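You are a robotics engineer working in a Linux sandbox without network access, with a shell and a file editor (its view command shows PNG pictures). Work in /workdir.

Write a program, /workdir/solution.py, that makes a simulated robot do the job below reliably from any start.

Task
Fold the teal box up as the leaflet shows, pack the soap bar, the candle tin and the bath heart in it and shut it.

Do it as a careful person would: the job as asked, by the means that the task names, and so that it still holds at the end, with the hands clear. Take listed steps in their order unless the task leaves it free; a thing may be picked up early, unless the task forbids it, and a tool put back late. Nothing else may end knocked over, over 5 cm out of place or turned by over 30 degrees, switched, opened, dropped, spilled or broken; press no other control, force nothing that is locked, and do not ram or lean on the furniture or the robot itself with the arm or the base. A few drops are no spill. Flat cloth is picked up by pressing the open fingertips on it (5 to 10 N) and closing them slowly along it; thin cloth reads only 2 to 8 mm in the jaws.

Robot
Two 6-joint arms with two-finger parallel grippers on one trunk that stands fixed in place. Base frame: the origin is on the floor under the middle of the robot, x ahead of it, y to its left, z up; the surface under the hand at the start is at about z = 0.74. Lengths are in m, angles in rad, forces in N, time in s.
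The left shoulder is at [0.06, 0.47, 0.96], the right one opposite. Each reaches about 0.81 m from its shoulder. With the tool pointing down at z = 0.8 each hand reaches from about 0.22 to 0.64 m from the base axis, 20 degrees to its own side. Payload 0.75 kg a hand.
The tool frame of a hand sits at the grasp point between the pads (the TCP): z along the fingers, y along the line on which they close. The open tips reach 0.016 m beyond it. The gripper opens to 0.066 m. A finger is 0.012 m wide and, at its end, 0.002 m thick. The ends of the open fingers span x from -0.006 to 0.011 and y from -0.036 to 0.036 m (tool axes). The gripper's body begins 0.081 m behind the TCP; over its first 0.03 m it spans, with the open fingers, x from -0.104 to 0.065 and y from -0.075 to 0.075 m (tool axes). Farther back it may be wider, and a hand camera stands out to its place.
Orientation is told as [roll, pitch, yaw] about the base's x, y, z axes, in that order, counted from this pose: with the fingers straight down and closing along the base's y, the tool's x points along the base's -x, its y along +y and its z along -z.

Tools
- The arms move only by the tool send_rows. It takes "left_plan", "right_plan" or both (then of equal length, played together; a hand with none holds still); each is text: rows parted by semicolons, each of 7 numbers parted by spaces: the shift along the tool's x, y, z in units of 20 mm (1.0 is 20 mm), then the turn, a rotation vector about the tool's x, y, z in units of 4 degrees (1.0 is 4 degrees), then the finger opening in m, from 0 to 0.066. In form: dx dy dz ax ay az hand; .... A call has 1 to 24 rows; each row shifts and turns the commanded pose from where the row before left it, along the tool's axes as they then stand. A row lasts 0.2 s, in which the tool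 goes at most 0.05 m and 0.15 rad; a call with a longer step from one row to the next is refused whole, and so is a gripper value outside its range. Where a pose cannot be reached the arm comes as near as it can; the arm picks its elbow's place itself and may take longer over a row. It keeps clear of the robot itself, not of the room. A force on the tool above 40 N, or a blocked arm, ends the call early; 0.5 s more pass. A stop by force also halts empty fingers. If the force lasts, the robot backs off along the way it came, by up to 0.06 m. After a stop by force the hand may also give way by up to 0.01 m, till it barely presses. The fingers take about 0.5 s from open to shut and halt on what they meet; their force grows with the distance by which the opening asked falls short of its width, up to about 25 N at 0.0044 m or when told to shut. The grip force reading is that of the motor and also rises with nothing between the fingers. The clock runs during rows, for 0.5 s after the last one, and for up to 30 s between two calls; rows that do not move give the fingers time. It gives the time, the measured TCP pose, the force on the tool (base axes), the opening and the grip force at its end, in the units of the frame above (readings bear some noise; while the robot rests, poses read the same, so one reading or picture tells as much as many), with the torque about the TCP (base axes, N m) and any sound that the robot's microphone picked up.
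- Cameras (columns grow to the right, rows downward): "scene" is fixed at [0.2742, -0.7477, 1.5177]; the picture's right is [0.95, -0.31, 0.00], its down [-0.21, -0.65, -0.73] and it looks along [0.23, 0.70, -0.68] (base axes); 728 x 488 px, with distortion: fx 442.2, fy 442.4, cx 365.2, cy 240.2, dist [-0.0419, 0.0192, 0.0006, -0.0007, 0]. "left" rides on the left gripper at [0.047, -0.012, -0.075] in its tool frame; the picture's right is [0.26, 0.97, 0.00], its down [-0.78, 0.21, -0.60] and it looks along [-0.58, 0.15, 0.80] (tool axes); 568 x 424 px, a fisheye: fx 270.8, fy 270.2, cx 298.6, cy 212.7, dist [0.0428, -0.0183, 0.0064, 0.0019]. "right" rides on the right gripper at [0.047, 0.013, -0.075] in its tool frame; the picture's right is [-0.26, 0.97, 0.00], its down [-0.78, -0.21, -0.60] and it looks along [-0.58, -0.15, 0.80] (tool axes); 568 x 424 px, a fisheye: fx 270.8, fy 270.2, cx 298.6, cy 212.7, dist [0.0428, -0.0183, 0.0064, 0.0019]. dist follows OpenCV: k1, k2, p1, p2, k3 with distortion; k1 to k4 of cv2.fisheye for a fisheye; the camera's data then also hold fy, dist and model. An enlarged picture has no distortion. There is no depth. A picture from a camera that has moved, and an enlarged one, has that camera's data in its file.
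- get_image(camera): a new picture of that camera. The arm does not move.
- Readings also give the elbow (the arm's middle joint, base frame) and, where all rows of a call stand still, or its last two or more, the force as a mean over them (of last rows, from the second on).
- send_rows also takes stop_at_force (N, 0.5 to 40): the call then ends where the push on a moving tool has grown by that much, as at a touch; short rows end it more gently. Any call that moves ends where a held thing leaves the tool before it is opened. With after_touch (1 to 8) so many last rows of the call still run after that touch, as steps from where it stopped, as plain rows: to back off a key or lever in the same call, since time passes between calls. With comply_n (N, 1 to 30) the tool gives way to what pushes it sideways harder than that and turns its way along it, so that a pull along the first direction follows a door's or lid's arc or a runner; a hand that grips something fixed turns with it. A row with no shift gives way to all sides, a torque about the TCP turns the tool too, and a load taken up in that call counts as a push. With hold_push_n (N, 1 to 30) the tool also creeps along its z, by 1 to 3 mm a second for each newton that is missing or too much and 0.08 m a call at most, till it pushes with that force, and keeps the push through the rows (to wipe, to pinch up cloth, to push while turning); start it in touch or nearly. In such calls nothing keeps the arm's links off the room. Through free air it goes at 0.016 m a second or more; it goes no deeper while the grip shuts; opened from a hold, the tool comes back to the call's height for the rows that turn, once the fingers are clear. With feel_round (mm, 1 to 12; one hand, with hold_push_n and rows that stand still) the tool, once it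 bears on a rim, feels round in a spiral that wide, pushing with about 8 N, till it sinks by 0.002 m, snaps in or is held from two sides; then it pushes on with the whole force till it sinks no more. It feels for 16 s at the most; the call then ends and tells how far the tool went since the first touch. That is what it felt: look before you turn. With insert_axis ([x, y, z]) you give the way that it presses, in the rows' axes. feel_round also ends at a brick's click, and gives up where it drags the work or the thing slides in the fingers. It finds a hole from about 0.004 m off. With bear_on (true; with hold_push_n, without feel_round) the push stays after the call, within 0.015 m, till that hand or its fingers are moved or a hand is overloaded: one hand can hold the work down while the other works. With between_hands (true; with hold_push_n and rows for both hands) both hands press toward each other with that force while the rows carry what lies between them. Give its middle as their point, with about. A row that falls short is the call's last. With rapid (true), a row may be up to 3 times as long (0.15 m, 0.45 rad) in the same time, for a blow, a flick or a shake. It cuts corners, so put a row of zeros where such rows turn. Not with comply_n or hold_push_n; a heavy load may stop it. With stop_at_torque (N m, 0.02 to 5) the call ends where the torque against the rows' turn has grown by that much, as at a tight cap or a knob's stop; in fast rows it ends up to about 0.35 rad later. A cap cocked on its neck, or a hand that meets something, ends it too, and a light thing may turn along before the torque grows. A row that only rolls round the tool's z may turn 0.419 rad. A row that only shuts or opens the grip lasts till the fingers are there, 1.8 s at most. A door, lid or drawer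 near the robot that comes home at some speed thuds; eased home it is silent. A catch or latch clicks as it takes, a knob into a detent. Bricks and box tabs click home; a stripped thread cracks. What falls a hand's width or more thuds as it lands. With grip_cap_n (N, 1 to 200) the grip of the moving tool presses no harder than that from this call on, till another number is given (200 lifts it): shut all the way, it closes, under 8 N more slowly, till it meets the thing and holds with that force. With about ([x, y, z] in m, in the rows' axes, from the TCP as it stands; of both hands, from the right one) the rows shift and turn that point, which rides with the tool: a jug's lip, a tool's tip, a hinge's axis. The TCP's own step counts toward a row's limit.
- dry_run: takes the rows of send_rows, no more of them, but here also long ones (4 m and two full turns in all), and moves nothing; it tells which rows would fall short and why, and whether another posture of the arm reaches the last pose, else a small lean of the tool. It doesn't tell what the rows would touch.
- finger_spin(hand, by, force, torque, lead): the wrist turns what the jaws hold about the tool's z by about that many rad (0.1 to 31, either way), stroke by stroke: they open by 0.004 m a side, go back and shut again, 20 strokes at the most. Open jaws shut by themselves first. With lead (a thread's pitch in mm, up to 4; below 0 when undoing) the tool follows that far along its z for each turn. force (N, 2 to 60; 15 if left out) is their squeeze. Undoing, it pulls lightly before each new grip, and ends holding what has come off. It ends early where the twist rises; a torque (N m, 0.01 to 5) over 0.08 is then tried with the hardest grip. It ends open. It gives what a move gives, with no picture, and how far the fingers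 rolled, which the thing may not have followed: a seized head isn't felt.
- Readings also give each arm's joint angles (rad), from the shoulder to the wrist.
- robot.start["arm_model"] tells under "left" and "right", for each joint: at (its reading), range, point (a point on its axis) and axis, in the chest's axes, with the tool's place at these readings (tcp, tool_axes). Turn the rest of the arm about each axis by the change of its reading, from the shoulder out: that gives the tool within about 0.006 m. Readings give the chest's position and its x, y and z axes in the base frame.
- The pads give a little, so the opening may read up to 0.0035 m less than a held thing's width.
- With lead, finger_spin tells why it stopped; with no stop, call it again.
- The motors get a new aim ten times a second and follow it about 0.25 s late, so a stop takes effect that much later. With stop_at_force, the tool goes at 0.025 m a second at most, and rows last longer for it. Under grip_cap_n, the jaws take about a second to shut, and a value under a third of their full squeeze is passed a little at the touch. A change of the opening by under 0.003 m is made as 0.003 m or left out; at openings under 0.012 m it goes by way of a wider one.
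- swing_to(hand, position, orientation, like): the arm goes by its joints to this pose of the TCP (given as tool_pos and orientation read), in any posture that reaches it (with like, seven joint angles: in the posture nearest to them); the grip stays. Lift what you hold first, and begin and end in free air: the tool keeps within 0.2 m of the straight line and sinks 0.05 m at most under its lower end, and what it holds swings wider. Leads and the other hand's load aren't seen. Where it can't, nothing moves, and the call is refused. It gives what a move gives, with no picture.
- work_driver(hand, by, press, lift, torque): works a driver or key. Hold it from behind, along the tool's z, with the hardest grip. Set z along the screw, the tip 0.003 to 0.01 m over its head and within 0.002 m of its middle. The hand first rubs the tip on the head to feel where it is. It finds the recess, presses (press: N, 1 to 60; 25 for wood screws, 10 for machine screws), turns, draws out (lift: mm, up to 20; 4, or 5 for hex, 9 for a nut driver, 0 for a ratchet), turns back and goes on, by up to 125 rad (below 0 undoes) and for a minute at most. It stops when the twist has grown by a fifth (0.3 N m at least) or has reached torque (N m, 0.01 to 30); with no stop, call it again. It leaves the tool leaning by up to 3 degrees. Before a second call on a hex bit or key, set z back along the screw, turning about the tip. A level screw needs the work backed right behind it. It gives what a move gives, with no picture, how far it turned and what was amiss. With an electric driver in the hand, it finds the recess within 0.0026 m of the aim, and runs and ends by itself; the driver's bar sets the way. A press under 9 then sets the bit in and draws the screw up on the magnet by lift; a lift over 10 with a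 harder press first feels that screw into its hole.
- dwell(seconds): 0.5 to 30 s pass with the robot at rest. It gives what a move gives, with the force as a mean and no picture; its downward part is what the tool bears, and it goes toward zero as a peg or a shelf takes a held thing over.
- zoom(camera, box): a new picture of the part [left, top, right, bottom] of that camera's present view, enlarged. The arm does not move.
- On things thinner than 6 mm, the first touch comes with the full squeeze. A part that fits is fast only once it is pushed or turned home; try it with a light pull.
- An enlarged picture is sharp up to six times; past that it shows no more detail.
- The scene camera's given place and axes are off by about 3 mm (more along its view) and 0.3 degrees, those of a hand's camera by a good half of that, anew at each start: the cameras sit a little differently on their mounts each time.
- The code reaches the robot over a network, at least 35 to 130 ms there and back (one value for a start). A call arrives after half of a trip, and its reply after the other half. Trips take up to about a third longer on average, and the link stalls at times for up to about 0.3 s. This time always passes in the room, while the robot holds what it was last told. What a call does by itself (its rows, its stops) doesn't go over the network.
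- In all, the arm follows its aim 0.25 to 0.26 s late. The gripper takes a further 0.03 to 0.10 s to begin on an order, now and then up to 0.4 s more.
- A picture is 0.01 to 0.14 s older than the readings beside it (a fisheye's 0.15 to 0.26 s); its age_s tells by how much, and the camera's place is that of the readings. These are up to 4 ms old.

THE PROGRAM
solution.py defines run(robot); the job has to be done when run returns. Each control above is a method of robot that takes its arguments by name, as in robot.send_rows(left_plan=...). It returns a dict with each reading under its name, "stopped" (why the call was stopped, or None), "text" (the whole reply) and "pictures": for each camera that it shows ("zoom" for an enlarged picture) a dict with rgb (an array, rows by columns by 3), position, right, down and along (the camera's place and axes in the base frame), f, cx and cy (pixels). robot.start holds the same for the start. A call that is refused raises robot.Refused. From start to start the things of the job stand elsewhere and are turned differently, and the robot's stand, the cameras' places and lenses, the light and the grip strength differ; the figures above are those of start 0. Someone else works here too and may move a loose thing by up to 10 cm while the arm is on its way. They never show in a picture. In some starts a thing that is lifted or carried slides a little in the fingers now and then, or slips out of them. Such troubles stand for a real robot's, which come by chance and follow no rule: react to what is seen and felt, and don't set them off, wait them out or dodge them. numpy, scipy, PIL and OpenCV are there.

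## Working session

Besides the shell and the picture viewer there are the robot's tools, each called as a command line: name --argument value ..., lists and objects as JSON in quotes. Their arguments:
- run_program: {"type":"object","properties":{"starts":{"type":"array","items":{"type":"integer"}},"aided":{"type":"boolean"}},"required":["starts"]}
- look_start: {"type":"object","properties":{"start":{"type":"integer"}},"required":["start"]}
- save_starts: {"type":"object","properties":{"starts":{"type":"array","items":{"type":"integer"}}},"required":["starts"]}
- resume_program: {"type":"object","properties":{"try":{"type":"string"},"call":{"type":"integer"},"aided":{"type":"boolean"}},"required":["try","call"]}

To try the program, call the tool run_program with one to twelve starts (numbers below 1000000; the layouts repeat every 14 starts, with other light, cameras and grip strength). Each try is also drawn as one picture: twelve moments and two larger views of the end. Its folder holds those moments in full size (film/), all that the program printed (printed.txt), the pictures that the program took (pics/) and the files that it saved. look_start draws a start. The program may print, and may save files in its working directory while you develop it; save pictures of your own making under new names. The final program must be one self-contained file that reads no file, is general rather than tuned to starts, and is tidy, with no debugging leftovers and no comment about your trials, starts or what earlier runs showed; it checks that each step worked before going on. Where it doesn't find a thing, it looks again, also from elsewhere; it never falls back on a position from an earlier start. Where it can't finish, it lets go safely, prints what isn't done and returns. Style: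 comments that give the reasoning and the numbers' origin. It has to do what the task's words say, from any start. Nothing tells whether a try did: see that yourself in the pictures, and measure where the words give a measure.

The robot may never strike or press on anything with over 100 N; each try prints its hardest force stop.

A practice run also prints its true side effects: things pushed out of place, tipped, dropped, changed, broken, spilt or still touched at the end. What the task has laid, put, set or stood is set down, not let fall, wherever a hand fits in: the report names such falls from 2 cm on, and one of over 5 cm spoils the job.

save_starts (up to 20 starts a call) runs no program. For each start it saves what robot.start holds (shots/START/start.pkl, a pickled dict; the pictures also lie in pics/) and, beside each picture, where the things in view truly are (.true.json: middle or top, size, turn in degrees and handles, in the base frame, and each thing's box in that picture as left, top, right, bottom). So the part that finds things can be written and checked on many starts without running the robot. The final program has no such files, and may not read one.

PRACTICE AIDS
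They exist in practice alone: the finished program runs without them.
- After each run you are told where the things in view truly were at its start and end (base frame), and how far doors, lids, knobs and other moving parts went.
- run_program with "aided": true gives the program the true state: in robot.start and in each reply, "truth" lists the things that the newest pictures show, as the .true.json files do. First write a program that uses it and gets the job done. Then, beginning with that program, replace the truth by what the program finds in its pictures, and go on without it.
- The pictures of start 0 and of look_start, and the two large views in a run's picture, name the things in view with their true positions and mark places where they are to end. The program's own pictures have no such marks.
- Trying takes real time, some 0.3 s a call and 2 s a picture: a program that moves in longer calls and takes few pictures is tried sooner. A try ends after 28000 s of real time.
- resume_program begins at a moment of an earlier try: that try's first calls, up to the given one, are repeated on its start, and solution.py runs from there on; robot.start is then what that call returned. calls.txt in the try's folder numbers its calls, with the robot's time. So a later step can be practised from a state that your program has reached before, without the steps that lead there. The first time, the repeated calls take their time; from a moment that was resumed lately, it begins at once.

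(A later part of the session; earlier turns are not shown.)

```bash
cd /workdir && wc -l new/*.py && awk 'length>120' new/*.py; diff -r new_092 new | head -400
```

```text
   255 new/a_geometry.py
   207 new/b_motion.py
   566 new/c_vision.py
   302 new/d_planning.py
   159 new/d_watching.py
   745 new/e_hands.py
   238 new/f_job.py
  2472 total
diff -r new_092/c_vision.py new/c_vision.py
196c196
<         return Box(x[:3], {**box.angles, **dict(zip(names, x[3:]))})
---
>         return Box(x[:3], {**box.angles, **dict(zip(names, np.clip(x[3:], -80, 175)))})
diff -r new_092/d_planning.py new/d_planning.py
12a13
> UPRIGHT_FIRST = sorted(LEANS, key=abs)
diff -r new_092/e_hands.py new/e_hands.py
6a7
> FLAP_GRIP = 0, 335             # the flap's middle
274c275
<         spots = [('floor', along, v) for v in (40, 55, 20)]
---
>         spots = [('floor', along, v) for v in (40, 30, 20)]     # further back, the fingers would push an ear open
388,390c389,391
<     def pinching(self, name, spot, choice, angles):
<         """The open jaws round a spot of a wing or the flap at each of these angles, coming in from the lid's end."""
<         boxes = [self.box.folded({name: angle}) for angle in angles]
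---
>     @staticmethod
>     def pinching(name, spot, choice, boxes):
>         """The open jaws round a spot of a wing or the flap of each of these boxes, coming in from the lid's end."""
411a413,430
>     def swing(self, there, seconds, back):
>         """Close the jaws, take the board along a path, hold it there, bring it back and let go."""
>         hand = self.lid_hand
>         self.rig.move({hand: there[0].opened(0)}, rest=5, cap=FULL, learn=False)
>         self.rig.move({hand: [pose.opened(0) for pose in there]}, learn=False)
>         self.rig.wait(seconds)
>         self.rig.move({hand: [pose.opened(0) for pose in back]}, learn=False)
>         self.draw_out(back[-1].opened(0.03))
> 
>     def pull_back(self):
>         """Where the lid's crease has given way before the back wall's, pinch the flap and pull the wall up."""
>         now, peak, rest = (self.box['back'], self.box['lid']), (75, 5), (20, 23)
>         steps = np.vstack([np.linspace(now, peak, 10), np.linspace(peak, rest, 6)])
>         boxes = [self.box.folded(back=back, lid=lid) for back, lid in steps]
>         paths = [self.pinching('flap', FLAP_GRIP, way, boxes) for way in itertools.product(UPRIGHT_FIRST, (1, -1))]
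>         path = self.reach_in('flap', paths, {'back': rest[0], 'lid': rest[1], 'flap': self.box['flap']})
>         self.swing(path[:10], 4, path[10:])
> 
414,415c433,435
<         hand, angles = self.lid_hand, np.linspace(self.box[name], peak, 12)
<         paths = [self.pinching(name, spot, way, angles) for way in itertools.product(leans, (1, -1))]
---
>         angles = np.linspace(self.box[name], peak, 12)
>         boxes = [self.box.folded({name: angle}) for angle in angles]
>         paths = [self.pinching(name, spot, way, boxes) for way in itertools.product(leans, (1, -1))]
418,423c438
<         self.rig.move({hand: path[0].opened(0)}, rest=5, cap=FULL, learn=False)
<         self.rig.move({hand: [pose.opened(0) for pose in path]}, learn=False)
<         self.rig.wait(seconds)
<         back = [pose.opened(0) for pose, angle in zip(path, angles) if angle > rest - 6][::-1]
<         self.rig.move({hand: back}, learn=False)
<         self.draw_out(back[-1].opened(0.03))
---
>         self.swing(path, seconds, [pose for pose, angle in zip(path, angles) if angle > rest - 6][::-1])
443c458
<     def behind_lid(self, choice, steps, force=2):
---
>     def behind_lid(self, choice, steps, on_wall=7):
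451c466
<             path.append(tip_at(point, R).pushing(point, normal * force))
---
>             path.append(tip_at(point, R).pushing(point, normal * (2 if name == 'lid' else on_wall)))
454c469
<     def push_lid(self, steps, rolls):
---
>     def push_lid(self, steps):
458c473
<         ways = [(aside, (compass(ahead) + aside, roll)) for aside in range(-30, 31, 15) for roll in rolls]
---
>         ways = [(aside, (compass(ahead) + aside, roll)) for aside in range(-30, 31, 15) for roll in (90, -90)]
464c479
<         self.expected = {'back': 36, 'lid': 7}
---
>         self.expected = {'back': 36, 'lid': self.box['lid']}
472a488,507
>     def lid_is_limp(self):
>         """Once it has been bent, the lid's crease gives way more easily than the back wall's."""
>         return self.box['lid'] > 16
> 
>     def uprighting(self):
>         """Steps that push the back wall itself upright, for which the hand needs the lid at 80 degrees."""
>         now = np.array([self.box['back'], self.box['lid'], 298])
>         back, lid, _ = steep = now + max(0, 80 - self.box.lid_angle) * np.array([0.4, 0.6, 0])
>         steps = [*np.linspace(now - [2, 3, 0], steep, 4), (back - 3, lid, 220), (back - 8, lid, 160)]
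>         return steps * bool(self.box.lid_angle < 80) + list(np.linspace((back - 10, lid, 135), (90, now[1], 135), 6))
> 
>     def push_back(self):
>         steps = self.uprighting()
>         choice, _ = self.push_lid(steps)
>         self.rig.wait(4)
>         back = self.behind_lid(choice, [(angle, 0, 135) for angle in (80, 65, 50)], on_wall=0)
>         away = back[-1].moved(self.box.axes('floor')[:, 1] * 0.15 + UP * 0.07)
>         self.rig.move({self.lid_hand: back + [away]}, learn=False)
>         self.let_up(self.front_hand)
> 
495,500c530,532
<         lid = self.box['lid']
<         if lid > 28:
<             # A lid that has been down before would put its wings on the ears, unless the back wall is pushed up first.
<             pushes = [(back, lid, 135) for back in np.linspace(self.box['back'] - 12, 90, 6)]
<             pushes += np.linspace((90, lid, 148), (90, 60, 215), 6).tolist()
<         choice, clamp = self.push_lid(pushes, (90, -90))
---
>         if self.lid_is_limp():     # it would tip over too early and put its wings on the ears
>             pushes = [*self.uprighting(), *np.linspace((90, self.box['lid'], 148), (90, 60, 215), 6)]
>         choice, clamp = self.push_lid(pushes)
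509c541
<         backstop = self.behind_lid(choice, [(90, 52, 130)])[0]
---
>         backstop = self.behind_lid(choice, [(90, 52, 130)], on_wall=2)[0]
diff -r new_092/f_job.py new/f_job.py
84a85,87
>     def back_is_up(self, least):
>         return self.box['back'] > least and self.box.lid_angle > least + 5
> 
87a91,94
>         elif self.box.lid_angle > 10 and self.box['back'] < min(15, self.box['lid']):
>             self.pull_back()
>         elif self.lid_is_limp():
>             self.push_back()
106c113
<         self.bend('flap', (0, 335), sorted(LEANS, key=abs), 123 + more, 64, 0.5)
---
>         self.bend('flap', FLAP_GRIP, UPRIGHT_FIRST, 123 + more, 64, 0.5)
132,133c139,140
<         if self.wing_is_out():
<             raise Stuck('a wing has been bent outward')
---
>         if self.wing_is_out() or self.box.lid_angle < 20:
>             raise Stuck('the lid or a wing has been bent back')
154,155c161,162
<         steps.append(Step('raise the back wall', Place(v=240, slack=0.035), lambda: self.box.lid_angle > 32,
<                           self.fold_back, lambda: self.box.lid_angle > 22))
---
>         steps.append(Step('raise the back wall', Place(v=240, slack=0.035), partial(self.back_is_up, 27),
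>                           self.fold_back, partial(self.back_is_up, 17)))
```

```bash
cd /workdir && sed -n 1,400p new/e_hands.py
```

```text
# ---------------------------------------------------------------- what the hands do

HOLD = 22                      # N on the box, enough to keep it still against a fold
GENTLE, FULL = 12, 200         # grip limits: for a single board or a gift, and none
GRIP_HEIGHT = 0.004            # of the fingertips over a gift's underside
PAST_FLAP = 0.11               # drawn back so far from a wing, the fingertips are 3 cm clear of the flap's end
FLAP_GRIP = 0, 335             # the flap's middle
FRONT = ('front', 'top', 'inner')


class Hands(Watcher):
    """The single operations. Each says in `expected` what it should do to the creases, for the next look to check."""

    def __init__(self, rig):
        super().__init__(rig)
        self.pried = Counter()      # tries at each panel
        self.lifted = Counter()     # since it was last swept: 1 for each pry that slipped, 3 for one that held
        self.slid = None            # goal, start and aim of the last slide
        self.rolled = 0             # how often the front wall has been rolled
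        self.pressed = 0            # and after which of those times it was last pressed
        self.fallen = None          # a gift that has slipped out of the fingers and has not been taken again
        self.troubles = 0           # how many operations have failed from that fall on

    def let_up(self, *hands):
        """Straight up from where the hands truly are, so that a push does not turn into a drag."""
        self.rig.move({hand: self.arms[hand].tool().opened(self.arms[hand].goal().gap).above(0.08) for hand in hands},
                      speed=0.2, learn=False)

    # ------------------------------------------------------------ holding and sliding

    def holding(self, spot, R, force=HOLD, box=None):
        point = (box or self.box).at(*spot, 1.5) + UP * corner_drop(R)
        return tip_at(point, R).pushing(point, -UP * force)

    def holds(self, hand, spots):
        """Options for pressing shut fingers on one of some spots, the first being the best."""
        return [Option(dislike + 0.1 * k, [self.holding(spot, R)], (spot, R))
                for k, spot in enumerate(spots) for dislike, R in finger_ways(hand, self.box.at(*spot))]

    def slide(self, goal):
        """A fingertip on the floor and one on the lid: rubber grips card better than card grips the table."""
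        start, weights = self.box.pose, np.square([1, 1, 0.12])     # the fingertips are 0.12 m from their middle
        aim = goal
        if self.slid and np.allclose(self.slid[0], goal):
            # The fingertips slip a little. Aim beyond the goal as much as the last slide fell short, within bounds.
            done, tried = start - self.slid[1], self.slid[2] - self.slid[1]
            share = np.clip(done * weights @ tried / (tried * weights @ tried + 1e-9), 0.4, 1)
            aim = goal + np.clip((goal - start) * (1 / share - 1), [-0.025, -0.025, -0.15], [0.012, 0.025, 0.15])
        boxes = [self.box.placed(pose) for pose in np.linspace(start, aim, 5)]
        hands = self.front_hand, self.lid_hand
        spots = ([('floor', u, v) for u in (0, -40, 40) for v in (-30, 20)],
                 [('lid', u, v) for u in (0, -40, 40) for v in (200, 260)] + [('back', -65 * self.near, 120)])
        options = [[Option(x.dislike, [self.holding(*x.choice, 0, box) for box in boxes[::4]], x.choice)
                    for x in self.holds(hand, places)] for hand, places in zip(hands, spots)]
        paths = {hand: [self.holding(*choice, 8, box) for box in boxes]
                 for hand, choice in zip(hands, self.best_pair(hands[0], *options, touch=PANELS, helper_touch=PANELS))}
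        self.approach({hand: path[0].above(0.07) for hand, path in paths.items()})
        self.rig.move({hand: path[0].above(0.003) for hand, path in paths.items()})
        self.rig.move({hand: path[0] for hand, path in paths.items()})
        self.box, self.slid = self.box.placed(goal), (goal.copy(), start, aim)
        # The table drags with about 2.5 N a hand, which would leave the soft arms a centimetre behind.
        self.rig.move({hand: [pose.pushing(pose.p, 2.5 * unit(path[-1].p - path[0].p)) for pose in path[1:]]
                       for hand, path in paths.items()}, speed=0.05, rest=1)
        self.let_up(*hands)

    def shift_tray(self, goal):
        """Once the front wall is locked, it makes a handle."""
        hand, boxes = self.front_hand, [self.box.placed(pose) for pose in np.linspace(self.box.pose, goal, 3)]
        options = []
        for u, lean, flip in itertools.product((0, 45, -45), LEANS, (1, -1)):
            path = [tip_at(box.at('floor', u, -88, 33), closing(box.axes('floor')[:, 1], lean, flip), 0.04)
                    for box in boxes]
            options.append(Option(abs(lean) / 60, path, path))
        path = self.best(hand, options, touch=PANELS)
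        self.approach({hand: path[0].above(0.07)})
        self.rig.move({hand: path[0]})
        self.rig.move({hand: path[0].opened(0)}, rest=4, cap=GENTLE)
        self.move_packed(boxes[-1])
        self.rig.move({hand: [pose.opened(0) for pose in path]}, speed=0.05, rest=1, learn=False)
        self.rig.move({hand: path[-1]}, rest=2, learn=False)
        self.let_up(hand)

    # ------------------------------------------------------------ flat panels

    def pry(self, hand, name, places, roll=36):
        """Lift the edge of a flat panel, under which no finger fits.

        One finger presses on the board just inside the crease, the other closes on the panel's cut edge; rolling the
        hand about the first finger then levers the panel up, and it stays at about 15 degrees.
        """
        depth = depth_of(name) + (depth_of('inner') - 0.003 if name == 'top' else 0)     # the tabs do not count
        span = min(depth + 0.011, 0.060)
        wide, tight = min(OPEN, span + 0.008), span - 0.008
        # The outer finger has to be lower by the board's thickness, or 3 degrees. The hand's true tilt is known to
        # about a degree, so further tries vary it.
        tilt = (3, 3, 2, 3.7)[self.pried[name] % 4]

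        def pose(choice, angle, height, gap, inner=0, outer=0):
            along, lean, flip = choice
            crease, out, _ = self.box.crease(name, along)
            c, s = cos_sin(angle - tilt)
            inward = -out * c - UP * s
            R = closing(inward, lean, flip)
            point = np.r_[crease[:2], TABLE + 2 * HALF + height + corner_drop(R, -inward)] + out * (depth - span)
            return tip_at(point, R, gap, -inward).pushing(point, -UP * inner).pushing(point - inward * gap, -UP * outer)

        options = [Option(dislike, [pose(way, angle, 0, wide) for angle in (0, roll / 2, roll)], way)
                   for dislike, way in grip_ways(places, 20)]
        choice = self.best(hand, options, touch=(name, 'inner'), avoid=[self.arms[other(hand)].goal()])
        self.approach({hand: pose(choice, 0, 0.07, wide)})
        self.expected = {'top': 2, 'inner': 13} if name == 'top' else {name: 15}
        # Each short call lets the arm learn its sag, as the finger has to meet an edge only 3 mm high.
        for height in (0.006, 0.003, 0.002):
            self.rig.move({hand: pose(choice, 0, height, wide)})
        self.pried[name] += 1
        self.rig.move({hand: pose(choice, 0, 0, wide, 19, 3)}, speed=0.02)
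        # The fingertip's very end grips poorly, so squeeze as hard as the friction under the other finger allows.
        self.rig.move({hand: pose(choice, 0, 0, span, 23, 3).opened(tight)}, rest=4, cap=18)
        width = self.arms[hand].width
        self.rig.move({hand: [pose(choice, x, 0, width - 0.002 * x / roll, 25).opened(tight)
                              for x in np.linspace(3, roll, 8)]}, spin=0.25, rest=2)
        # Jaws that have closed in have slipped off the edge. That leaves a few degrees, from which a second go holds.
        self.lifted[name] += 1 if self.arms[hand].width < width - 0.0055 else 3
        width = self.arms[hand].width
        release = [pose(choice, roll, 0, width, 8).opened(tight), pose(choice, roll, 0.002, width + 0.003, 3),
                   pose(choice, roll, 0.02, wide), pose(choice, roll, 0.07, wide)]
        self.rig.move({hand: release}, speed=0.2, learn=False)

    def sweeping(self, name, choice, angles):
        """The pad of the outer finger behind a side wall at each of these angles, the jaws open."""
        along, lean, flip = choice
        crease, out, up = self.box.crease(name, along)
        R, depth, path = closing(out, lean, flip, -up), depth_of(name), []
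        for angle in angles:
            c, s = cos_sin(angle)
            radial, behind = out * c + up * s, out * s - up * c
            if angle < 90:      # the panel's edge rides on the pad
                edge = crease + radial * depth + behind * HALF
                point = edge - up * min(0.013 - 0.004 * angle / 90, edge[2] - TABLE - 0.002 - corner_drop(R))
            else:               # the fingertip rides on the panel
                point = crease + radial * (depth - 0.009) + behind * HALF - up * corner_drop(R) * c
            # Towards the end the wall needs more force, as it carries its ears down on to the blank.
            force = np.interp(angle, [110, 142, 158], [5, 11, 20])
            # At first it is friction that lifts the edge, for which the pad has to press on it.
            path.append(tip_at(point, R, OPEN, -out)
                        .pushing(point, -behind * force - out * np.interp(angle, [20, 50], [5, 0])))
        return path

    def sweep(self, name, places, spots, peak, rest):
        """Fold a pried side wall over to `peak`, from where it springs back to about `rest`."""
        hand, helper, start = self.lid_hand, self.front_hand, self.box[name] if self.box[name] > 40 else 13
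        crease, out, _ = self.box.crease(name)
        options = [Option(dislike, self.sweeping(name, way, [5, 70, 110, peak]), way)
                   for dislike, way in grip_ways(places, 60)]
        choice, held = self.best_pair(hand, options, self.holds(helper, spots), self.box.folded({name: 90}), (name,))
        path, hold = self.sweeping(name, choice, np.r_[start:peak - 5:12, peak]), self.holding(*held)
        first = path[0].slack().moved(out * 0.008)
        self.approach({hand: first.above(0.06), helper: hold.above(0.07)})
        self.expected, self.lifted[name] = {name: rest}, 0
        self.rig.move({hand: first, helper: hold.above(0.003)})
        self.rig.move({hand: first, helper: hold})
        self.rig.move({hand: path}, speed=0.06, rest=2)
        self.expected.update({end + name[-1]: -40 for end in ('front ear', 'back ear')})
        # The ears resist, so go by the angle that the finger has truly reached.
        for more in range(3, 19, 3):
            offset, force = self.arms[hand].tip(-out) - crease, np.linalg.norm(self.arms[hand].force)
            if np.degrees(np.arctan2(offset[2], offset @ out)) > peak + 6 or force > 28:
                break
            self.rig.move({hand: self.sweeping(name, choice, [peak + more])}, speed=0.03, rest=1)
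        self.rig.wait(4)     # held for a while, a crease keeps about 8 degrees more
        back = [pose.slack() for pose in self.sweeping(name, choice, [peak - 15, 120, 100, 80])]
        clear = back[-1].moved(out * 0.012)
        self.rig.move({hand: back + [clear, clear.above(0.04)]}, learn=False)
        self.let_up(helper)

    def fold_ear(self, name):
        """Shut fingers circle the ear's crease, while the other hand pinches the side wall and presses it down."""
        hand = self.front_hand if 'front' in name else self.lid_hand
        helper, side, end = other(hand), 'side' + name[-1], -1 if 'front' in name else 1
        crease, out, inward = self.box.folded({side: 90}).crease(name)
        start, peak = self.box[name] - 35, 160 if self.box[name] > 55 else 149

        def arc(R, angles):
            path = []
            for angle in angles:
                c, s = cos_sin(angle)
                point = crease + UP * 0.02 + 0.042 * (out * c + inward * s)
                force = (inward * c - out * s) * 6 * np.clip(angle / 70, 0, 1)
                path.append(Pose(point - R[:, 0] * TIP_X, R).pushing(point, force))
            return path

        def brace(along, lean, flip):
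            point, across, _ = self.box.crease(side, along)
            R = closing(across, lean, flip)
            point = point + UP * (HALF + corner_drop(R))
            return tip_at(point, R).pushing(point, -UP * HOLD)

        options = [Option(dislike, arc(R, np.linspace(start, peak, 5)), R)
                   for dislike, R in finger_ways(hand, crease, (0, 10, 20, 30))]
        braces = [(abs(lean) / 80 + 0.15 * k, brace(-end * along, lean, flip))
                  for k, along in enumerate((10, 30, 50)) for lean in LEANS for flip in (1, -1)]
        R, hold = self.best_pair(hand, options, [Option(dislike, [x.opened(0.034)], x) for dislike, x in braces],
                                 None, (name, side), (side,))
        path, astride = arc(R, np.linspace(start, peak, 14)), hold.opened(0.034).above(0.004)
        self.approach({hand: path[0].above(0.04), helper: astride.above(0.07)})
        self.expected = {name: 92}
        self.rig.move({hand: path[0], helper: astride})
        self.rig.move({helper: hold.above(0.003)}, rest=2, cap=15)
        self.rig.move({helper: hold})
        self.rig.move({hand: path}, speed=0.07, rest=4)
        back = [pose.slack() for pose in arc(R, (peak - 24, 95, 60))]
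        self.rig.move({hand: back + [back[-1].above(0.05)]}, speed=0.12, learn=False)
        self.rig.move({helper: [hold.slack(), astride]}, learn=False, cap=FULL)
        self.let_up(helper)

    # ------------------------------------------------------------ the double front wall

    def ploughing(self, choice, steps, slope=35):
        """The outer finger, sloped like a wedge, at (mm out from the front crease, mm high, push)."""
        along, _, flip = choice
        crease, out, _ = self.box.crease('front', along)
        c, s = cos_sin(slope)
        inward = -out * c + UP * s
        R = closing(inward, 0, flip)
        points = [(crease + out * far / 1000 + UP * (high / 1000 - HALF + corner_drop(R, inward)), push)
                  for far, high, push in steps]
        return [tip_at(point, R, OPEN, inward).pushing(point, -out * push) for point, push in points]

    def rolling(self, choice, angles):
        """The inner finger turns the inner wall over by these angles, while the outer one backs the front wall."""
        along, lean, flip = choice
        crease, out, _ = self.box.crease('front', along)
        path = []
        for angle in angles:
            turned = max(angle, 20)
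            (c, s), (c2, s2) = cos_sin(turned), cos_sin(turned / 2)
            # Of two creases only 7 mm apart the weaker would take the whole fold. Pushed close by them, the first
            # has much the longer lever, and folds until it meets the ears; then the second follows.
            lever = np.interp(angle, [30, 120, 150, 180], [0.010, 0.018, 0.034, 0.044])
            point = (crease + UP * depth_of('front') + depth_of('top') * (UP * c2 - out * s2)
                     + lever * (UP * c - out * s) + HALF * (out * c + UP * s))
            # The raised wall has sprung back by half, so the finger starts well outside.
            point += (out * 0.08 - UP * 0.014) * (turned - angle) / 20
            c, s = cos_sin(np.interp(angle, [60, 90, 120, 150], [52, 35, 15, 0]))
            inward = -out * c + UP * s
            gap = 0.036 if angle <= 60 else ((crease - point) @ out + HALF) / c
            pose = tip_at(point, closing(inward, lean * np.clip((angle - 75) / 75, 0, 1), flip), gap, -inward)
            push = np.interp(angle, [20, 60, 90, 120, 150, 180], [0, 6, 13, 13, 8, 6])
            path.append(pose.opened(gap - np.interp(angle, [100, 150], [0, 0.003]))
                        .pushing(point, -UP * push - out * 5 * (angle > 0)))
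        return path

    @staticmethod
    def across(ridge, R, force=0):
        """Leaning fingers laid over the top of a wall."""
        return tip_at(ridge + unit(R[:, 2] * [1, 1, 0]) * 0.011, R).pushing(ridge, -UP * force)

    def roll_front(self):
        """Raise the front wall, roll its inner half over the ears and press the tabs into their slots."""
        hand, helper = self.front_hand, self.lid_hand
        out, along = self.box.crease('front')[1], 45 * self.near
        done, chain = self.box.folded(dict.fromkeys(FRONT, 90)), FRONT + ('front earL', 'front earR')
        plough = [(119, 1, 0), (101, 1, 2), (97, 12, 3), (89, 24, 4), (45, 27, 6), (20, 36, 8), (1.5, 42, 9)]

        def whole(choice):
            return self.ploughing(choice, plough[::2]) + self.rolling(choice, [0, 60, 120, 180])

        options = [Option(self.cost(hand, Option(abs(lean) / 100, whole((along, lean, flip)), None), done, chain),
                          self.rolling((along, lean, flip), [180]), (along, lean, flip))
                   for lean in range(-30, 31, 5) for flip in (1, -1)]
        ridges = [self.box.at('floor', -u * self.near, -88, 55) for u in (45, 65)]
        pressers = [Option(dislike, [self.across(ridge, R)], (ridge, R))
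                    for ridge in ridges for dislike, R in flat_ways(out, [30, -30] if self.rolled % 2 else [0])]
        choice, presser = self.best_pair(hand, options, pressers, done, chain, chain + ('sideL', 'sideR'))
        spots = [('floor', along, v) for v in (40, 30, 20)]     # further back, the fingers would push an ear open
        hold = self.holding(*self.best(helper, self.holds(helper, spots), done, avoid=whole(choice)))
        parts = [self.rolling(choice, angles) for angles in ((0, 20, 40, 60), (75, 90), (105, 120), (135, 150))]
        flat = self.box['front'] < 25
        if self.box['top'] + self.box['inner'] > 70:
            # A roll that has not locked hangs half open over the ears: raise it from behind, and go on from there.
            parts[:2] = [self.ploughing(choice, [(75, 25, 0), (25, 30, 4), (1.5, 38, 6)], 52)]
        first = self.ploughing(choice, plough)[0] if flat else parts[0][0]
        self.approach({hand: first.above(0.06), helper: hold.above(0.07)})
        self.expected, self.lifted['top'] = {'front': 90, 'top': 85, 'inner': 95}, 0
        self.rig.move({hand: first, helper: hold.above(0.003)})
        self.rig.move({hand: first, helper: hold})
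        if flat:
            self.rig.move({hand: self.ploughing(choice, plough)}, speed=0.08, rest=3)
            back = self.ploughing(choice, [(25, 40, 0), (60, 50, 0), (100, 75, 0), (140, 75, 0)])
            self.rig.move({hand: back + [parts[0][0].moved(out * 0.01 + UP * 0.03), parts[0][0]]}, learn=False, rest=2)
        self.rig.clicks, self.rolled = 0, self.rolled + 1
        for part in parts:
            self.rig.move({hand: part}, speed=0.05, rest=2, cap=FULL)
        self.seat_tabs(self.rolling(choice, [180])[0].slack(), *presser)

    def seat_tabs(self, pose, ridge, R):
        """Pinch the two walls together, low down, so that the tabs slide over the floor and click into their slots."""
        hand, helper = self.front_hand, self.lid_hand
        crease, out, _ = self.box.crease('front')

        def pinch(gap, pull, inward=0.):
            pinching = pose.moved(-out * inward).opened(gap).pushing(pose.p, -UP * pull)
            self.rig.move({hand: pinching}, rest=5, learn=False)

        pinch(0.028, 4, inward=0.009)
        for _ in range(3):
            pinch(0, 0)
            if self.arms[hand].width < 0.01:     # three boards are 9 mm thick
                break
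            pinch(self.arms[hand].width + 0.004, -4)
        self.let_up(helper)
        if not self.rig.clicks:
            # The squeeze carries the tabs just past their slots, so press on the wall's top.
            self.box = self.box.folded(self.expected)
            ridge = ridge + out * ((self.arms[hand].tip() - crease) @ out + 0.0033)
            over = self.across(ridge, R)
            self.travel({helper: over.moved(UP * 0.025 - out * 0.05)})
            self.rig.move({helper: [over.moved(UP * 0.012 - out * 0.02), over.above(0.008)]})
            # That may pin the tabs to the floor. Easing off lets them creep back, and a pinch drives them over again.
            rising = np.linspace(0, 1, 8)
            strokes = (rising, 0.0135), (1 - rising, 0.0135), (rising, 0)
            for force, (shares, gap) in itertools.product((14, 24, 18), strokes):
                if not self.rig.clicks:
                    self.rig.move({helper: [self.across(ridge, R, force * x) for x in shares]}, rest=2, learn=False)
                    pinch(gap, 0)
            self.let_up(helper)
        # Wide open, as a wall that springs back would wedge itself between the fingers.
        self.rig.move({hand: pose.moved(out * 0.012 + UP * 0.004).opened(OPEN)}, rest=3, cap=FULL, learn=False)
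        self.let_up(hand)

    def clamping(self, force, box):
        """The front hand's fingers laid over the front wall from outside."""
        inward, ridge = -self.box.crease('front')[1], self.box.at('floor', 0, -88, 54)
        poses = [(dislike, self.across(ridge, R, force)) for dislike, R in flat_ways(inward, (0, 45, -45, 90, -90))]
        return self.best(self.front_hand, [Option(dislike, [pose], pose) for dislike, pose in poses], box, FRONT)

    def press_wall(self):
        """For tabs that stand in their slots without a click: from outside, a finger bears right over them."""
        hand, clamp = self.front_hand, self.clamping(26, self.box)
        self.approach({hand: clamp.above(0.06)})
        self.expected, self.pressed = dict.fromkeys(FRONT, 90), self.rolled
        self.rig.move({hand: clamp.above(0.009)})
        self.rig.move({hand: [clamp.slack().towards(clamp, share) for share in np.linspace(0, 1, 8)]}, rest=3)
        self.let_up(hand)

    # ------------------------------------------------------------ back wall and lid

    @staticmethod
    def rising(start, end):
        """Steps between two angles of the lid to the table: the back wall rises first, then the lid tips over."""
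        totals = np.linspace(start, end, 12)
        backs = np.interp(totals, [0, 55, 110], [0, 36, 90])
        return list(zip(backs, totals - backs))

    def under_flap(self, choice, steps):
        """The outer finger, sloped like a wedge, 22 mm under the flap at each (back wall's angle, lid's angle)."""
        c, s = cos_sin(50)     # any flatter, and the finger's back would meet the table
        inward, path = self.box.crease('front')[1] * c + UP * s, []
        R = closing(inward, *choice)
        for back, lid in steps:
            box = self.box.folded(back=back, lid=lid)
            edge = box.at('flap', 0, 357.6, -1.5)
            # The flap's edge rides on the pad until the flap is the steeper one; then the fingertip rides on the flap.
            way = min(R[:, 2], -box.axes('flap')[:, 1], key=lambda way: way @ box.axes('flap')[:, 2])
            point = edge + way * min(0.022, (edge[2] - TABLE - 0.001 - corner_drop(R, inward)) / -way[2])
            path.append(tip_at(point, R, OPEN, inward))
        return path

    def raise_back(self):
        """Swing the lid up by its end until the back wall stands against the ears."""
        hand, helper = self.lid_hand, self.front_hand
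        steps = self.rising(max(0, self.box.lid_angle - 8), 112)
        options = [Option(abs(lean) / 30, self.under_flap((lean, flip), steps), (lean, flip))
                   for lean in LEANS for flip in (1, -1)]
        choice = self.best(hand, options, Box(self.box.pose))
        path, clamp = self.under_flap(choice, steps), self.clamping(18, self.box.folded(back=90, lid=30))
        first = path[0].moved(self.box.axes('floor')[:, 1] * 0.03)
        self.approach({hand: first.moved(-first.R[:, 2] * 0.04 + UP * 0.03), helper: clamp.above(0.06)})
        self.expected, self.lifted['flap'] = {'back': 36, 'lid': 7, 'flap': self.box['flap']}, 0
        self.rig.move({hand: first.above(0.003), helper: clamp.above(0.006)})
        self.rig.move({hand: first, helper: clamp}, rest=1)
        self.rig.move({hand: path[:2]}, speed=0.04, learn=False)
        self.rig.move({hand: path[2:]}, learn=False)
        self.rig.wait(4)
        back = self.under_flap(choice, self.rising(105, 35))
        self.rig.move({hand: back + [back[-1].moved(-first.R[:, 2] * 0.06)]}, learn=False)
        self.let_up(helper)

    @staticmethod
    def pinching(name, spot, choice, boxes):
        """The open jaws round a spot of a wing or the flap of each of these boxes, coming in from the lid's end."""
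        return [tip_at(box.at(name, *spot), closing(box.axes(name)[:, 2], *choice, -box.axes(name)[:, 1]), 0.044)
                for box in boxes]

    def reach_in(self, name, paths, expected):
        """Hold the tray, and slide the open jaws over the lid's end to the start of the best of some paths."""
        hand, helper = self.lid_hand, self.front_hand
        options = [Option(0.025 * k, path, path) for k, path in enumerate(paths)]
        holds = self.holds(helper, [('floor', 0, v) for v in (0, -30, 30)])
        path, held = self.best_pair(hand, options, holds, None, (name, 'lid', 'flap'))
```

```bash
cd /workdir && sed -n 400,750p new/e_hands.py
```

```text
        path, held = self.best_pair(hand, options, holds, None, (name, 'lid', 'flap'))
        hold = self.holding(*held)
        self.approach({hand: path[0].moved(-path[0].R[:, 2] * PAST_FLAP), helper: hold.above(0.08)})
        self.expected = expected
        self.rig.move({hand: path[0], helper: hold.above(0.003)})
        self.rig.move({hand: path[0], helper: hold})
        return path

    def draw_out(self, pose):
        self.rig.move({self.lid_hand: pose}, rest=3, learn=False)
        self.rig.move({self.lid_hand: pose.moved(-pose.R[:, 2] * PAST_FLAP)}, learn=False)
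        self.let_up(self.front_hand)

    def swing(self, there, seconds, back):
        """Close the jaws, take the board along a path, hold it there, bring it back and let go."""
        hand = self.lid_hand
        self.rig.move({hand: there[0].opened(0)}, rest=5, cap=FULL, learn=False)
        self.rig.move({hand: [pose.opened(0) for pose in there]}, learn=False)
        self.rig.wait(seconds)
        self.rig.move({hand: [pose.opened(0) for pose in back]}, learn=False)
        self.draw_out(back[-1].opened(0.03))

    def pull_back(self):
        """Where the lid's crease has given way before the back wall's, pinch the flap and pull the wall up."""
        now, peak, rest = (self.box['back'], self.box['lid']), (75, 5), (20, 23)
        steps = np.vstack([np.linspace(now, peak, 10), np.linspace(peak, rest, 6)])
        boxes = [self.box.folded(back=back, lid=lid) for back, lid in steps]
        paths = [self.pinching('flap', FLAP_GRIP, way, boxes) for way in itertools.product(UPRIGHT_FIRST, (1, -1))]
        path = self.reach_in('flap', paths, {'back': rest[0], 'lid': rest[1], 'flap': self.box['flap']})
        self.swing(path[:10], 4, path[10:])

    def bend(self, name, spot, leans, peak, rest, seconds):
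        """Pinch a wing or the flap and turn it, since a push would only swing the raised lid."""
        angles = np.linspace(self.box[name], peak, 12)
        boxes = [self.box.folded({name: angle}) for angle in angles]
        paths = [self.pinching(name, spot, way, boxes) for way in itertools.product(leans, (1, -1))]
        # In turning a wing, the inner finger presses the pried flap straight again.
        path = self.reach_in(name, paths, {'flap': 0, name: rest})
        self.swing(path, seconds, [pose for pose, angle in zip(path, angles) if angle > rest - 6][::-1])

    def squeezing(self, name, choice, angle):
        """One pad behind the lid and one behind a wing at this angle, each with its edge 28 mm from the crease."""
        (crease, out, up), (c, s) = self.box.crease(name, 46), cos_sin(angle / 2)
        R = closing(out * c + up * s, *choice, -self.box.axes('lid')[:, 1])
        return tip_at(crease + (0.028 * s - 0.006) * (up * c - out * s), R, 2 * (0.028 * c + HALF * s))

    def squeeze(self, name, leans, peak):
        """Fold a standing wing on between the jaws, further than it can go with a finger inside it."""
        paths = [[self.squeezing(name, way, angle) for angle in np.linspace(min(self.box[name] - 25, 55), peak, 10)]
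                 for way in itertools.product(leans, (1, -1))]
        # The jaws come in a little low, as the lid's height is known only to some mm.
        low = -self.box.axes('lid')[:, 2] * 0.008
        path = self.reach_in(name, [[path[0].moved(low)] + path for path in paths], {name: 95})
        self.rig.move({self.lid_hand: path}, speed=0.03, spin=0.3, cap=FULL, learn=False)
        self.rig.wait(1)
        self.rig.move({self.lid_hand: path[::-1]}, speed=0.06, learn=False)
        self.draw_out(path[0])

    def behind_lid(self, choice, steps, on_wall=7):
        """A fingertip on the outside of the back wall or the lid, at each (back wall's angle, lid's angle, v)."""
        path = []
        for back, lid, v in steps:
            box, name = self.box.folded(back=back, lid=lid), 'lid' if v > 142.6 else 'back'
            normal, lean = box.axes(name)[:, 2], np.interp(back + lid, [110, 180], [58, 40])
            R = pointing(choice[0], lean, choice[1])
            point = box.at(name, 0, v, -1.5) - normal * 0.0052 * abs(normal @ R[:, 0])
            path.append(tip_at(point, R).pushing(point, normal * (2 if name == 'lid' else on_wall)))
        return path

    def push_lid(self, steps):
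        """Push back wall and lid through these steps, with the other hand clamping the front wall."""
        hand, helper = self.lid_hand, self.front_hand
        ahead = self.box.crease('front')[1]
        ways = [(aside, (compass(ahead) + aside, roll)) for aside in range(-30, 31, 15) for roll in (90, -90)]
        choice = self.best(hand, [Option(abs(aside) / 100, self.behind_lid(way, steps), way) for aside, way in ways],
                           Box(self.box.pose))
        path, clamp = self.behind_lid(choice, steps), self.clamping(18, self.box.folded(back=90, lid=62))
        away = path[0].moved(-ahead * 0.06)
        self.approach({hand: away.above(0.06 if away.p[2] < TABLE + 0.1 else 0), helper: clamp.above(0.06)})
        self.expected = {'back': 36, 'lid': self.box['lid']}
        self.rig.move({hand: away, helper: clamp.above(0.006)})
        self.rig.move({helper: clamp}, rest=1)
        for first in range(0, len(path), 3):
            self.rig.move({hand: path[first:first + 3]})
            if self.arms[hand].lag() > 0.018:
                raise Trouble('something is in the way of the lid')
        return choice, clamp

    def lid_is_limp(self):
        """Once it has been bent, the lid's crease gives way more easily than the back wall's."""
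        return self.box['lid'] > 16

    def uprighting(self):
        """Steps that push the back wall itself upright, for which the hand needs the lid at 80 degrees."""
        now = np.array([self.box['back'], self.box['lid'], 298])
        back, lid, _ = steep = now + max(0, 80 - self.box.lid_angle) * np.array([0.4, 0.6, 0])
        steps = [*np.linspace(now - [2, 3, 0], steep, 4), (back - 3, lid, 220), (back - 8, lid, 160)]
        return steps * bool(self.box.lid_angle < 80) + list(np.linspace((back - 10, lid, 135), (90, now[1], 135), 6))

    def push_back(self):
        steps = self.uprighting()
        choice, _ = self.push_lid(steps)
        self.rig.wait(4)
        back = self.behind_lid(choice, [(angle, 0, 135) for angle in (80, 65, 50)], on_wall=0)
        away = back[-1].moved(self.box.axes('floor')[:, 1] * 0.15 + UP * 0.07)
        self.rig.move({self.lid_hand: back + [away]}, learn=False)
        self.let_up(self.front_hand)

    def astride(self, flip, lid, flap, depth, gap=0.052):
        """One fingertip on the lid, the other on the flap, `depth` mm from its crease."""
        box = self.box.folded(back=90, lid=lid, flap=flap)
        on_flap, along_lid = box.at('flap', 0, 315.6 + depth, -1.5), -box.axes('lid')[:, 1]
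        to_lid = box.at('lid', 0, 315.6, -1.5) - on_flap
        to_lid -= along_lid * (to_lid @ along_lid)
        line = unit(to_lid + along_lid * np.sqrt(gap ** 2 - to_lid @ to_lid))
        push = box.axes('flap')[:, 2] * 3 * (flap > 80)
        return tip_at(on_flap, closing(line, 0, flip), gap, line).pushing(on_flap, push)

    def shut(self):
        """Bring the lid down and tuck the flap in, which then holds it by springing against the front wall.

        The flap clears that wall only when bent past 100 degrees. Pushing it so would open the back wall, so the lid
        hand backs that while the other takes the lid's front corner between its jaws.
        """
        hand, helper = self.lid_hand, self.front_hand
        ahead, flap = self.box.crease('front')[1], self.box['flap']
        steps = [(62, flap - 25, 33, 0.062), (68, flap - 10, 33, 0.056), (70, flap, 33), (70, max(85, flap), 33),
                 (71, 106, 32), (75, 106, 28), (80, 104, 22)]
        # Under a low lid the hand fits only at its end; later the finger slides in, to make room for the other.
        pushes = [(*x, np.interp(sum(x), [112, 145], [298, 215])) for x in self.rising(self.box.lid_angle - 5, 150)]
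        if self.lid_is_limp():     # it would tip over too early and put its wings on the ears
            pushes = [*self.uprighting(), *np.linspace((90, self.box['lid'], 148), (90, 60, 215), 6)]
        choice, clamp = self.push_lid(pushes)
        self.box = self.box.folded(back=90, lid=58)
        self.expected = {'back': 88, 'lid': 92, 'flap': 88}
        self.rig.move({helper: [clamp.above(0.012), clamp.moved(UP * 0.04 + ahead * 0.07)]}, learn=False)
        flip = self.best(helper, [Option(0, [self.astride(flip, *step) for step in steps], flip) for flip in (1, -1)],
                         touch=PANELS)
        path = [self.astride(flip, *step) for step in steps]
        self.travel({helper: path[0].above(0.035)})
        self.rig.move({helper: path[0]}, speed=0.05)
        backstop = self.behind_lid(choice, [(90, 52, 130)], on_wall=2)[0]
        self.rig.move({hand: [self.arms[hand].goal().moved(UP * 0.015 - ahead * 0.02),
                              backstop.moved(UP * 0.045 - ahead * 0.03), backstop.moved(-ahead * 0.015)]}, learn=False)
        self.rig.move({hand: backstop}, speed=0.04, rest=1)
        for part in (path[1:3], path[3:5], path[5:6], path[6:]):
            self.rig.move({helper: part}, speed=0.04, rest=3)
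        self.press_home(np.sign(path[0].R[:, 1] @ -ahead))
        self.rig.move({hand: backstop.moved(-ahead * 0.03)}, learn=False)

    def level(self, flip, height=0., force=0):
        """With one fingertip on the front wall's top, the other cannot press the lid in deeper than level."""
        ahead, wall = self.box.crease('front')[1], self.box.at('floor', 0, -87, 53)
        pose = tip_at(wall + UP * height, closing(-ahead, 0, flip), 0.052, -ahead)
        return pose.pushing(wall - ahead * 0.052, -UP * force)

    def press_home(self, flip=None):
        """Press the lid level, and hold it there while its creases settle."""
        hand = self.front_hand
        if flip is None:
            flip = self.best(hand, [Option(0, [self.level(flip)], flip) for flip in (1, -1)], touch=PANELS)
            self.approach({hand: self.level(flip, 0.07)})
            self.rig.move({hand: self.level(flip, 0.035)})
        self.expected = {'back': 88, 'lid': 92, 'flap': 88}
        self.rig.move({hand: self.level(flip, 0.005, 4)}, speed=0.04, rest=3)
        if self.arms[hand].lag() < 0.015:     # or else something is in the way, which more force would only crush
            self.rig.move({hand: self.level(flip, 0, 15)}, speed=0.04, rest=3)
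            self.rig.wait(12)
        self.box = self.box.folded(self.expected)
        # A lid that does not hold springs up, so the hand leaves it away from the hinge.
        tool, ahead = self.arms[hand].tool(), self.box.crease('front')[1]
        self.rig.move({hand: [tool.above(0.025), tool.moved((UP + ahead) * 0.07)]}, speed=0.15, learn=False)

    # ------------------------------------------------------------ the gifts

    def plan_carry(self, name, found, place, line, hands=HANDS):
        """Cost, hand and poses to take a gift and to put it at a place, there closing along `line` if one is given."""
        gift, plans = GIFTS[name], []

        def grip(point, along, lean, flip, gap):
            R = closing(along, lean, flip)
            return tip_at(point + UP * (GRIP_HEIGHT + corner_drop(R)), R, gap)

        hands = [hand for hand in hands if found.point[1] * SIGN[hand] > -0.1] or hands
        for hand, taken, lean, flip in itertools.product(hands, found.lines, range(-24, 25, 8), (1, -1)):
            for laid in [taken] if line is None else [line, -line]:
                take = grip(found.point, taken, lean, flip, OPEN)
                put = grip(place, laid, lean, flip, gift.width + 0.008)
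                # Once over the gift, the hand had better not turn round.
                dislike = abs(lean) / 60 + 0.3 * take.apart(self.arms[hand].goal())[1] * self.hovers(hand, found.point)
                plans.append((self.cost(hand, Option(dislike, [take, put], None), touch=(name,),
                                        avoid=[self.arms[other(hand)].goal()]), hand, take, put))
        return min(plans, key=lambda plan: plan[0])

    def hovers(self, hand, point):
        return np.linalg.norm(self.arms[hand].goal().p - point) < 0.17

    def sight(self, hand, name, pose):
        """Look at a gift from over a pose. Gives the view, and whether the gift lay where it was believed to."""
        self.travel({hand: pose.opened(OPEN).above(TABLE + 0.11 - pose.p[2])})
        view, believed = self.picture(hand), self.gifts.pop(name).point
        seen = find_gift(view, name, believed)
        if seen is None:
            raise Trouble(f'the {name} is not where it was')
        self.gifts[name] = seen
        return view, np.linalg.norm(seen.point - believed) < 0.015

    def better_spot(self, name, place, line, cost):
        """A spot close by to which a gift can be slid, and from which it is much easier to carry; or None."""
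        found, half = self.gifts[name], GIFTS[name].width / 2
        for far in (0.04, 0.07, 0.1):
            ways = [found.point + far * np.r_[cos_sin(angle), 0] for angle in range(0, 360, 30)]
            plans = [(self.plan_carry(name, found._replace(point=spot), place, line)[0], spot) for spot in ways
                     if self.is_free(name, spot, half - GIFTS[name].radius)
                     and self.from_gifts((spot + found.point) / 2, (name,)) > half]
            lowest, spot = min(plans, key=lambda plan: plan[0], default=(cost, None))
            if lowest < min(cost - 1, 1 + 20 * far):
                return spot
        return None

    def in_tray(self, name):
        return np.abs(self.box.local(self.gifts[name].point)).max() < 85

    def drag(self, name, spot):
        """Slide a gift with a fingertip on its top, which reaches further than jaws that have to be square to it."""
        start = np.r_[self.gifts[name].point[:2], spot[2]]
        hand = hand_for(start)

        def path(R):
            tops = np.linspace(start, spot, 4) + UP * (GIFTS[name].height + corner_drop(R))
            return [tip_at(top, R).pushing(top, -UP * 5) for top in tops]

        # Close by the base plate the fingers have to lean back towards the robot.
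        ways = finger_ways(hand, spot, range(-30, 51, 10))
        if self.in_tray(name):     # the camera, on the tool's x, sees a gift by a wall only from the inside
            ways = [(dislike + 0.8 * (1 - R[:, 0] @ unit(spot - start)), R) for dislike, R in ways]
        R = self.best(hand, [Option(dislike, path(R)[::3], R) for dislike, R in ways], touch=(name,))
        if self.sight(hand, name, path(R)[0])[1]:
            start[:2] = self.gifts[name].point[:2]
            self.rig.move({hand: path(R)[0].above(0.03)}, rest=2)
            self.rig.move({hand: path(R)[0].above(0.003)})
            self.rig.move({hand: path(R)[:1] + path(R)}, speed=0.04, rest=1)
            self.let_up(hand)
            self.gifts[name] = find_gift(self.picture(hand), name, spot) or self.gifts[name]._replace(point=spot)

    def grips(self, hand, name):
        return self.arms[hand].width > 0.7 * GIFTS[name].width and self.arms[hand].squeeze > 3

    def carry(self, name, place, line=None):
        cost, hand, take, put = self.plan_carry(name, self.gifts[name], place, line)
        spot = self.better_spot(name, place, line, cost) if cost > 1.8 else None
        if spot is not None:
            return self.drag(name, spot)
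        arm = self.arms[hand]
        for _ in range(4):
            view, still = self.sight(hand, name, take)
            if line is not None:
                self.check_box(view, 0.014)
            cost, _, take, put = self.plan_carry(name, self.gifts[name], place, line, [hand])
            if still:
                break
        self.travel({hand: take.above(0.07)})
        self.rig.move({hand: take.above(0.033)})
        # Only a little way at first, so that a finger that lands on the gift does not press hard.
        for height, allowed in ((GIFTS[name].height - 0.013, 0.005), (0, 0.008)):
            self.rig.move({hand: take.above(height)}, speed=0.06, learn=False)
            if arm.tool().p[2] > take.p[2] + height + allowed:
                raise Trouble(f'a finger came down on the {name}')
        self.rig.move({hand: take.opened(0)}, rest=8, cap=GENTLE, learn=False)
        if not self.grips(hand, name):
            raise Trouble(f'the jaws missed the {name}')
        del self.gifts[name]
        if name == self.fallen:
            self.fallen = None
        try:
            self.set_down(hand, name, put, line is not None)
        except Trouble:
            if self.grips(hand, name):
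                self.set_down(hand, name, take, False)
            else:
                self.fallen, self.troubles = name, 0
            raise
        # The picture has the last word, as a gift may have slid in the fingers.
        self.gifts[name] = find_gift(self.picture(hand), name, place) or Find(place, [put.R[:, 1]], 1.)

    def set_down(self, hand, name, put, check_box):
        """Bring the held gift to a pose, just over the height of the walls, lower it until it stands and let go."""
        def check():
            if not self.grips(hand, name):
                raise Trouble(f'the {name} slipped out of the fingers')

        arm, put = self.arms[hand], put.opened(0)
        self.rig.move({hand: arm.goal().above(max(0, put.p[2] + 0.075 - arm.goal().p[2]))}, learn=False, carrying=True)
        check()
        self.travel({hand: put.above(0.075)}, GIFTS[name].radius)
        check()
        if check_box:
            view = self.picture(hand)
            view.hide(arm.tip(), GIFTS[name])
            self.check_box(view, 0.014)
            # The gift may have slid in the fingers, so look for it as if it stood on the table.
            foot = np.r_[arm.tip()[:2], TABLE]
            view.camera = view.camera.above(TABLE + GRIP_HEIGHT + corner_drop(put.R) - arm.tip()[2])
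            seen = find_gift(view, name, foot)
            if seen and np.linalg.norm(seen.point - foot) < 0.025:
                put = put.moved((foot - seen.point) / 2)     # half, since a gift that has only tipped looks shifted too
                self.rig.move({hand: put.above(0.07)}, carrying=True)
        self.rig.move({hand: put.above(0.01)}, carrying=True)
        self.rig.move({hand: put.above(0.001)}, speed=0.03, rest=1, learn=False, carrying=True)
        check()
        self.rig.move({hand: put.opened(arm.width + 0.008)}, rest=2, cap=FULL, learn=False)
        self.let_up(hand)

    def lay_flat(self, name):
        """A fallen gift that cannot be found or taken may stand on its edge: take it by its faces and lean it over."""
        gift, views = GIFTS[name], [view for place in SURVEY for view in self.survey(place)]
        found = find_on_edge(views, gift, self.box, self.is_free(name, GRID, 0.02 - gift.radius))
        self.troubles = 1
        if found is None:
            return

        def held(foot, top, tilt, way):
            c, s = cos_sin(tilt)
            face, up = top * c + UP * s, UP * c - top * s
            return tip_at(foot + (face - top) * gift.height / 2 + up * gift.width / 2, closing(face, *way))

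        self.gifts[name] = found
        hand, spot = hand_for(found.point), self.free_spot(name, [self.box])
        # It is first turned to where the hand can lean; from about 27 degrees on it tips over by itself.
        paths = [[held(found.point, *found.lines, 0, way), *(held(spot + top * 0.03, top, x, way) for x in (0, 22, 44))]
                 for top in (np.r_[cos_sin(angle), 0] for angle in range(0, 360, 30))
                 for way in itertools.product((0, 20, -20), (1, -1))]
        take, *tilts = self.best(hand, [Option(x[0].apart(x[1])[1] / 10, x, x) for x in paths], touch=(name,))
        self.travel({hand: take.opened(OPEN).above(0.07)})
        self.rig.move({hand: take.opened(OPEN)}, speed=0.05)
        self.rig.move({hand: take}, rest=10, cap=GENTLE, learn=False)
        release = [take.opened(OPEN)]
        if abs(self.arms[hand].width - gift.height) < 0.008:
            del self.gifts[name]
            self.rig.move({hand: take.above(0.04)}, learn=False, carrying=True)
            self.travel({hand: tilts[0].above(0.03)}, gift.radius)
            self.rig.move({hand: tilts}, speed=0.04, learn=False, carrying=True)
            # Drawn away level, the lower finger lets it down gently.
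            release = [tilts[-1].opened(OPEN).moved(UP * 0.005 - tilts[-1].R[:, 2] * [x, x, 0]) for x in (0, 0.07)]
        self.rig.move({hand: release}, speed=0.04, rest=2, cap=FULL, learn=False)
        self.let_up(hand)
```

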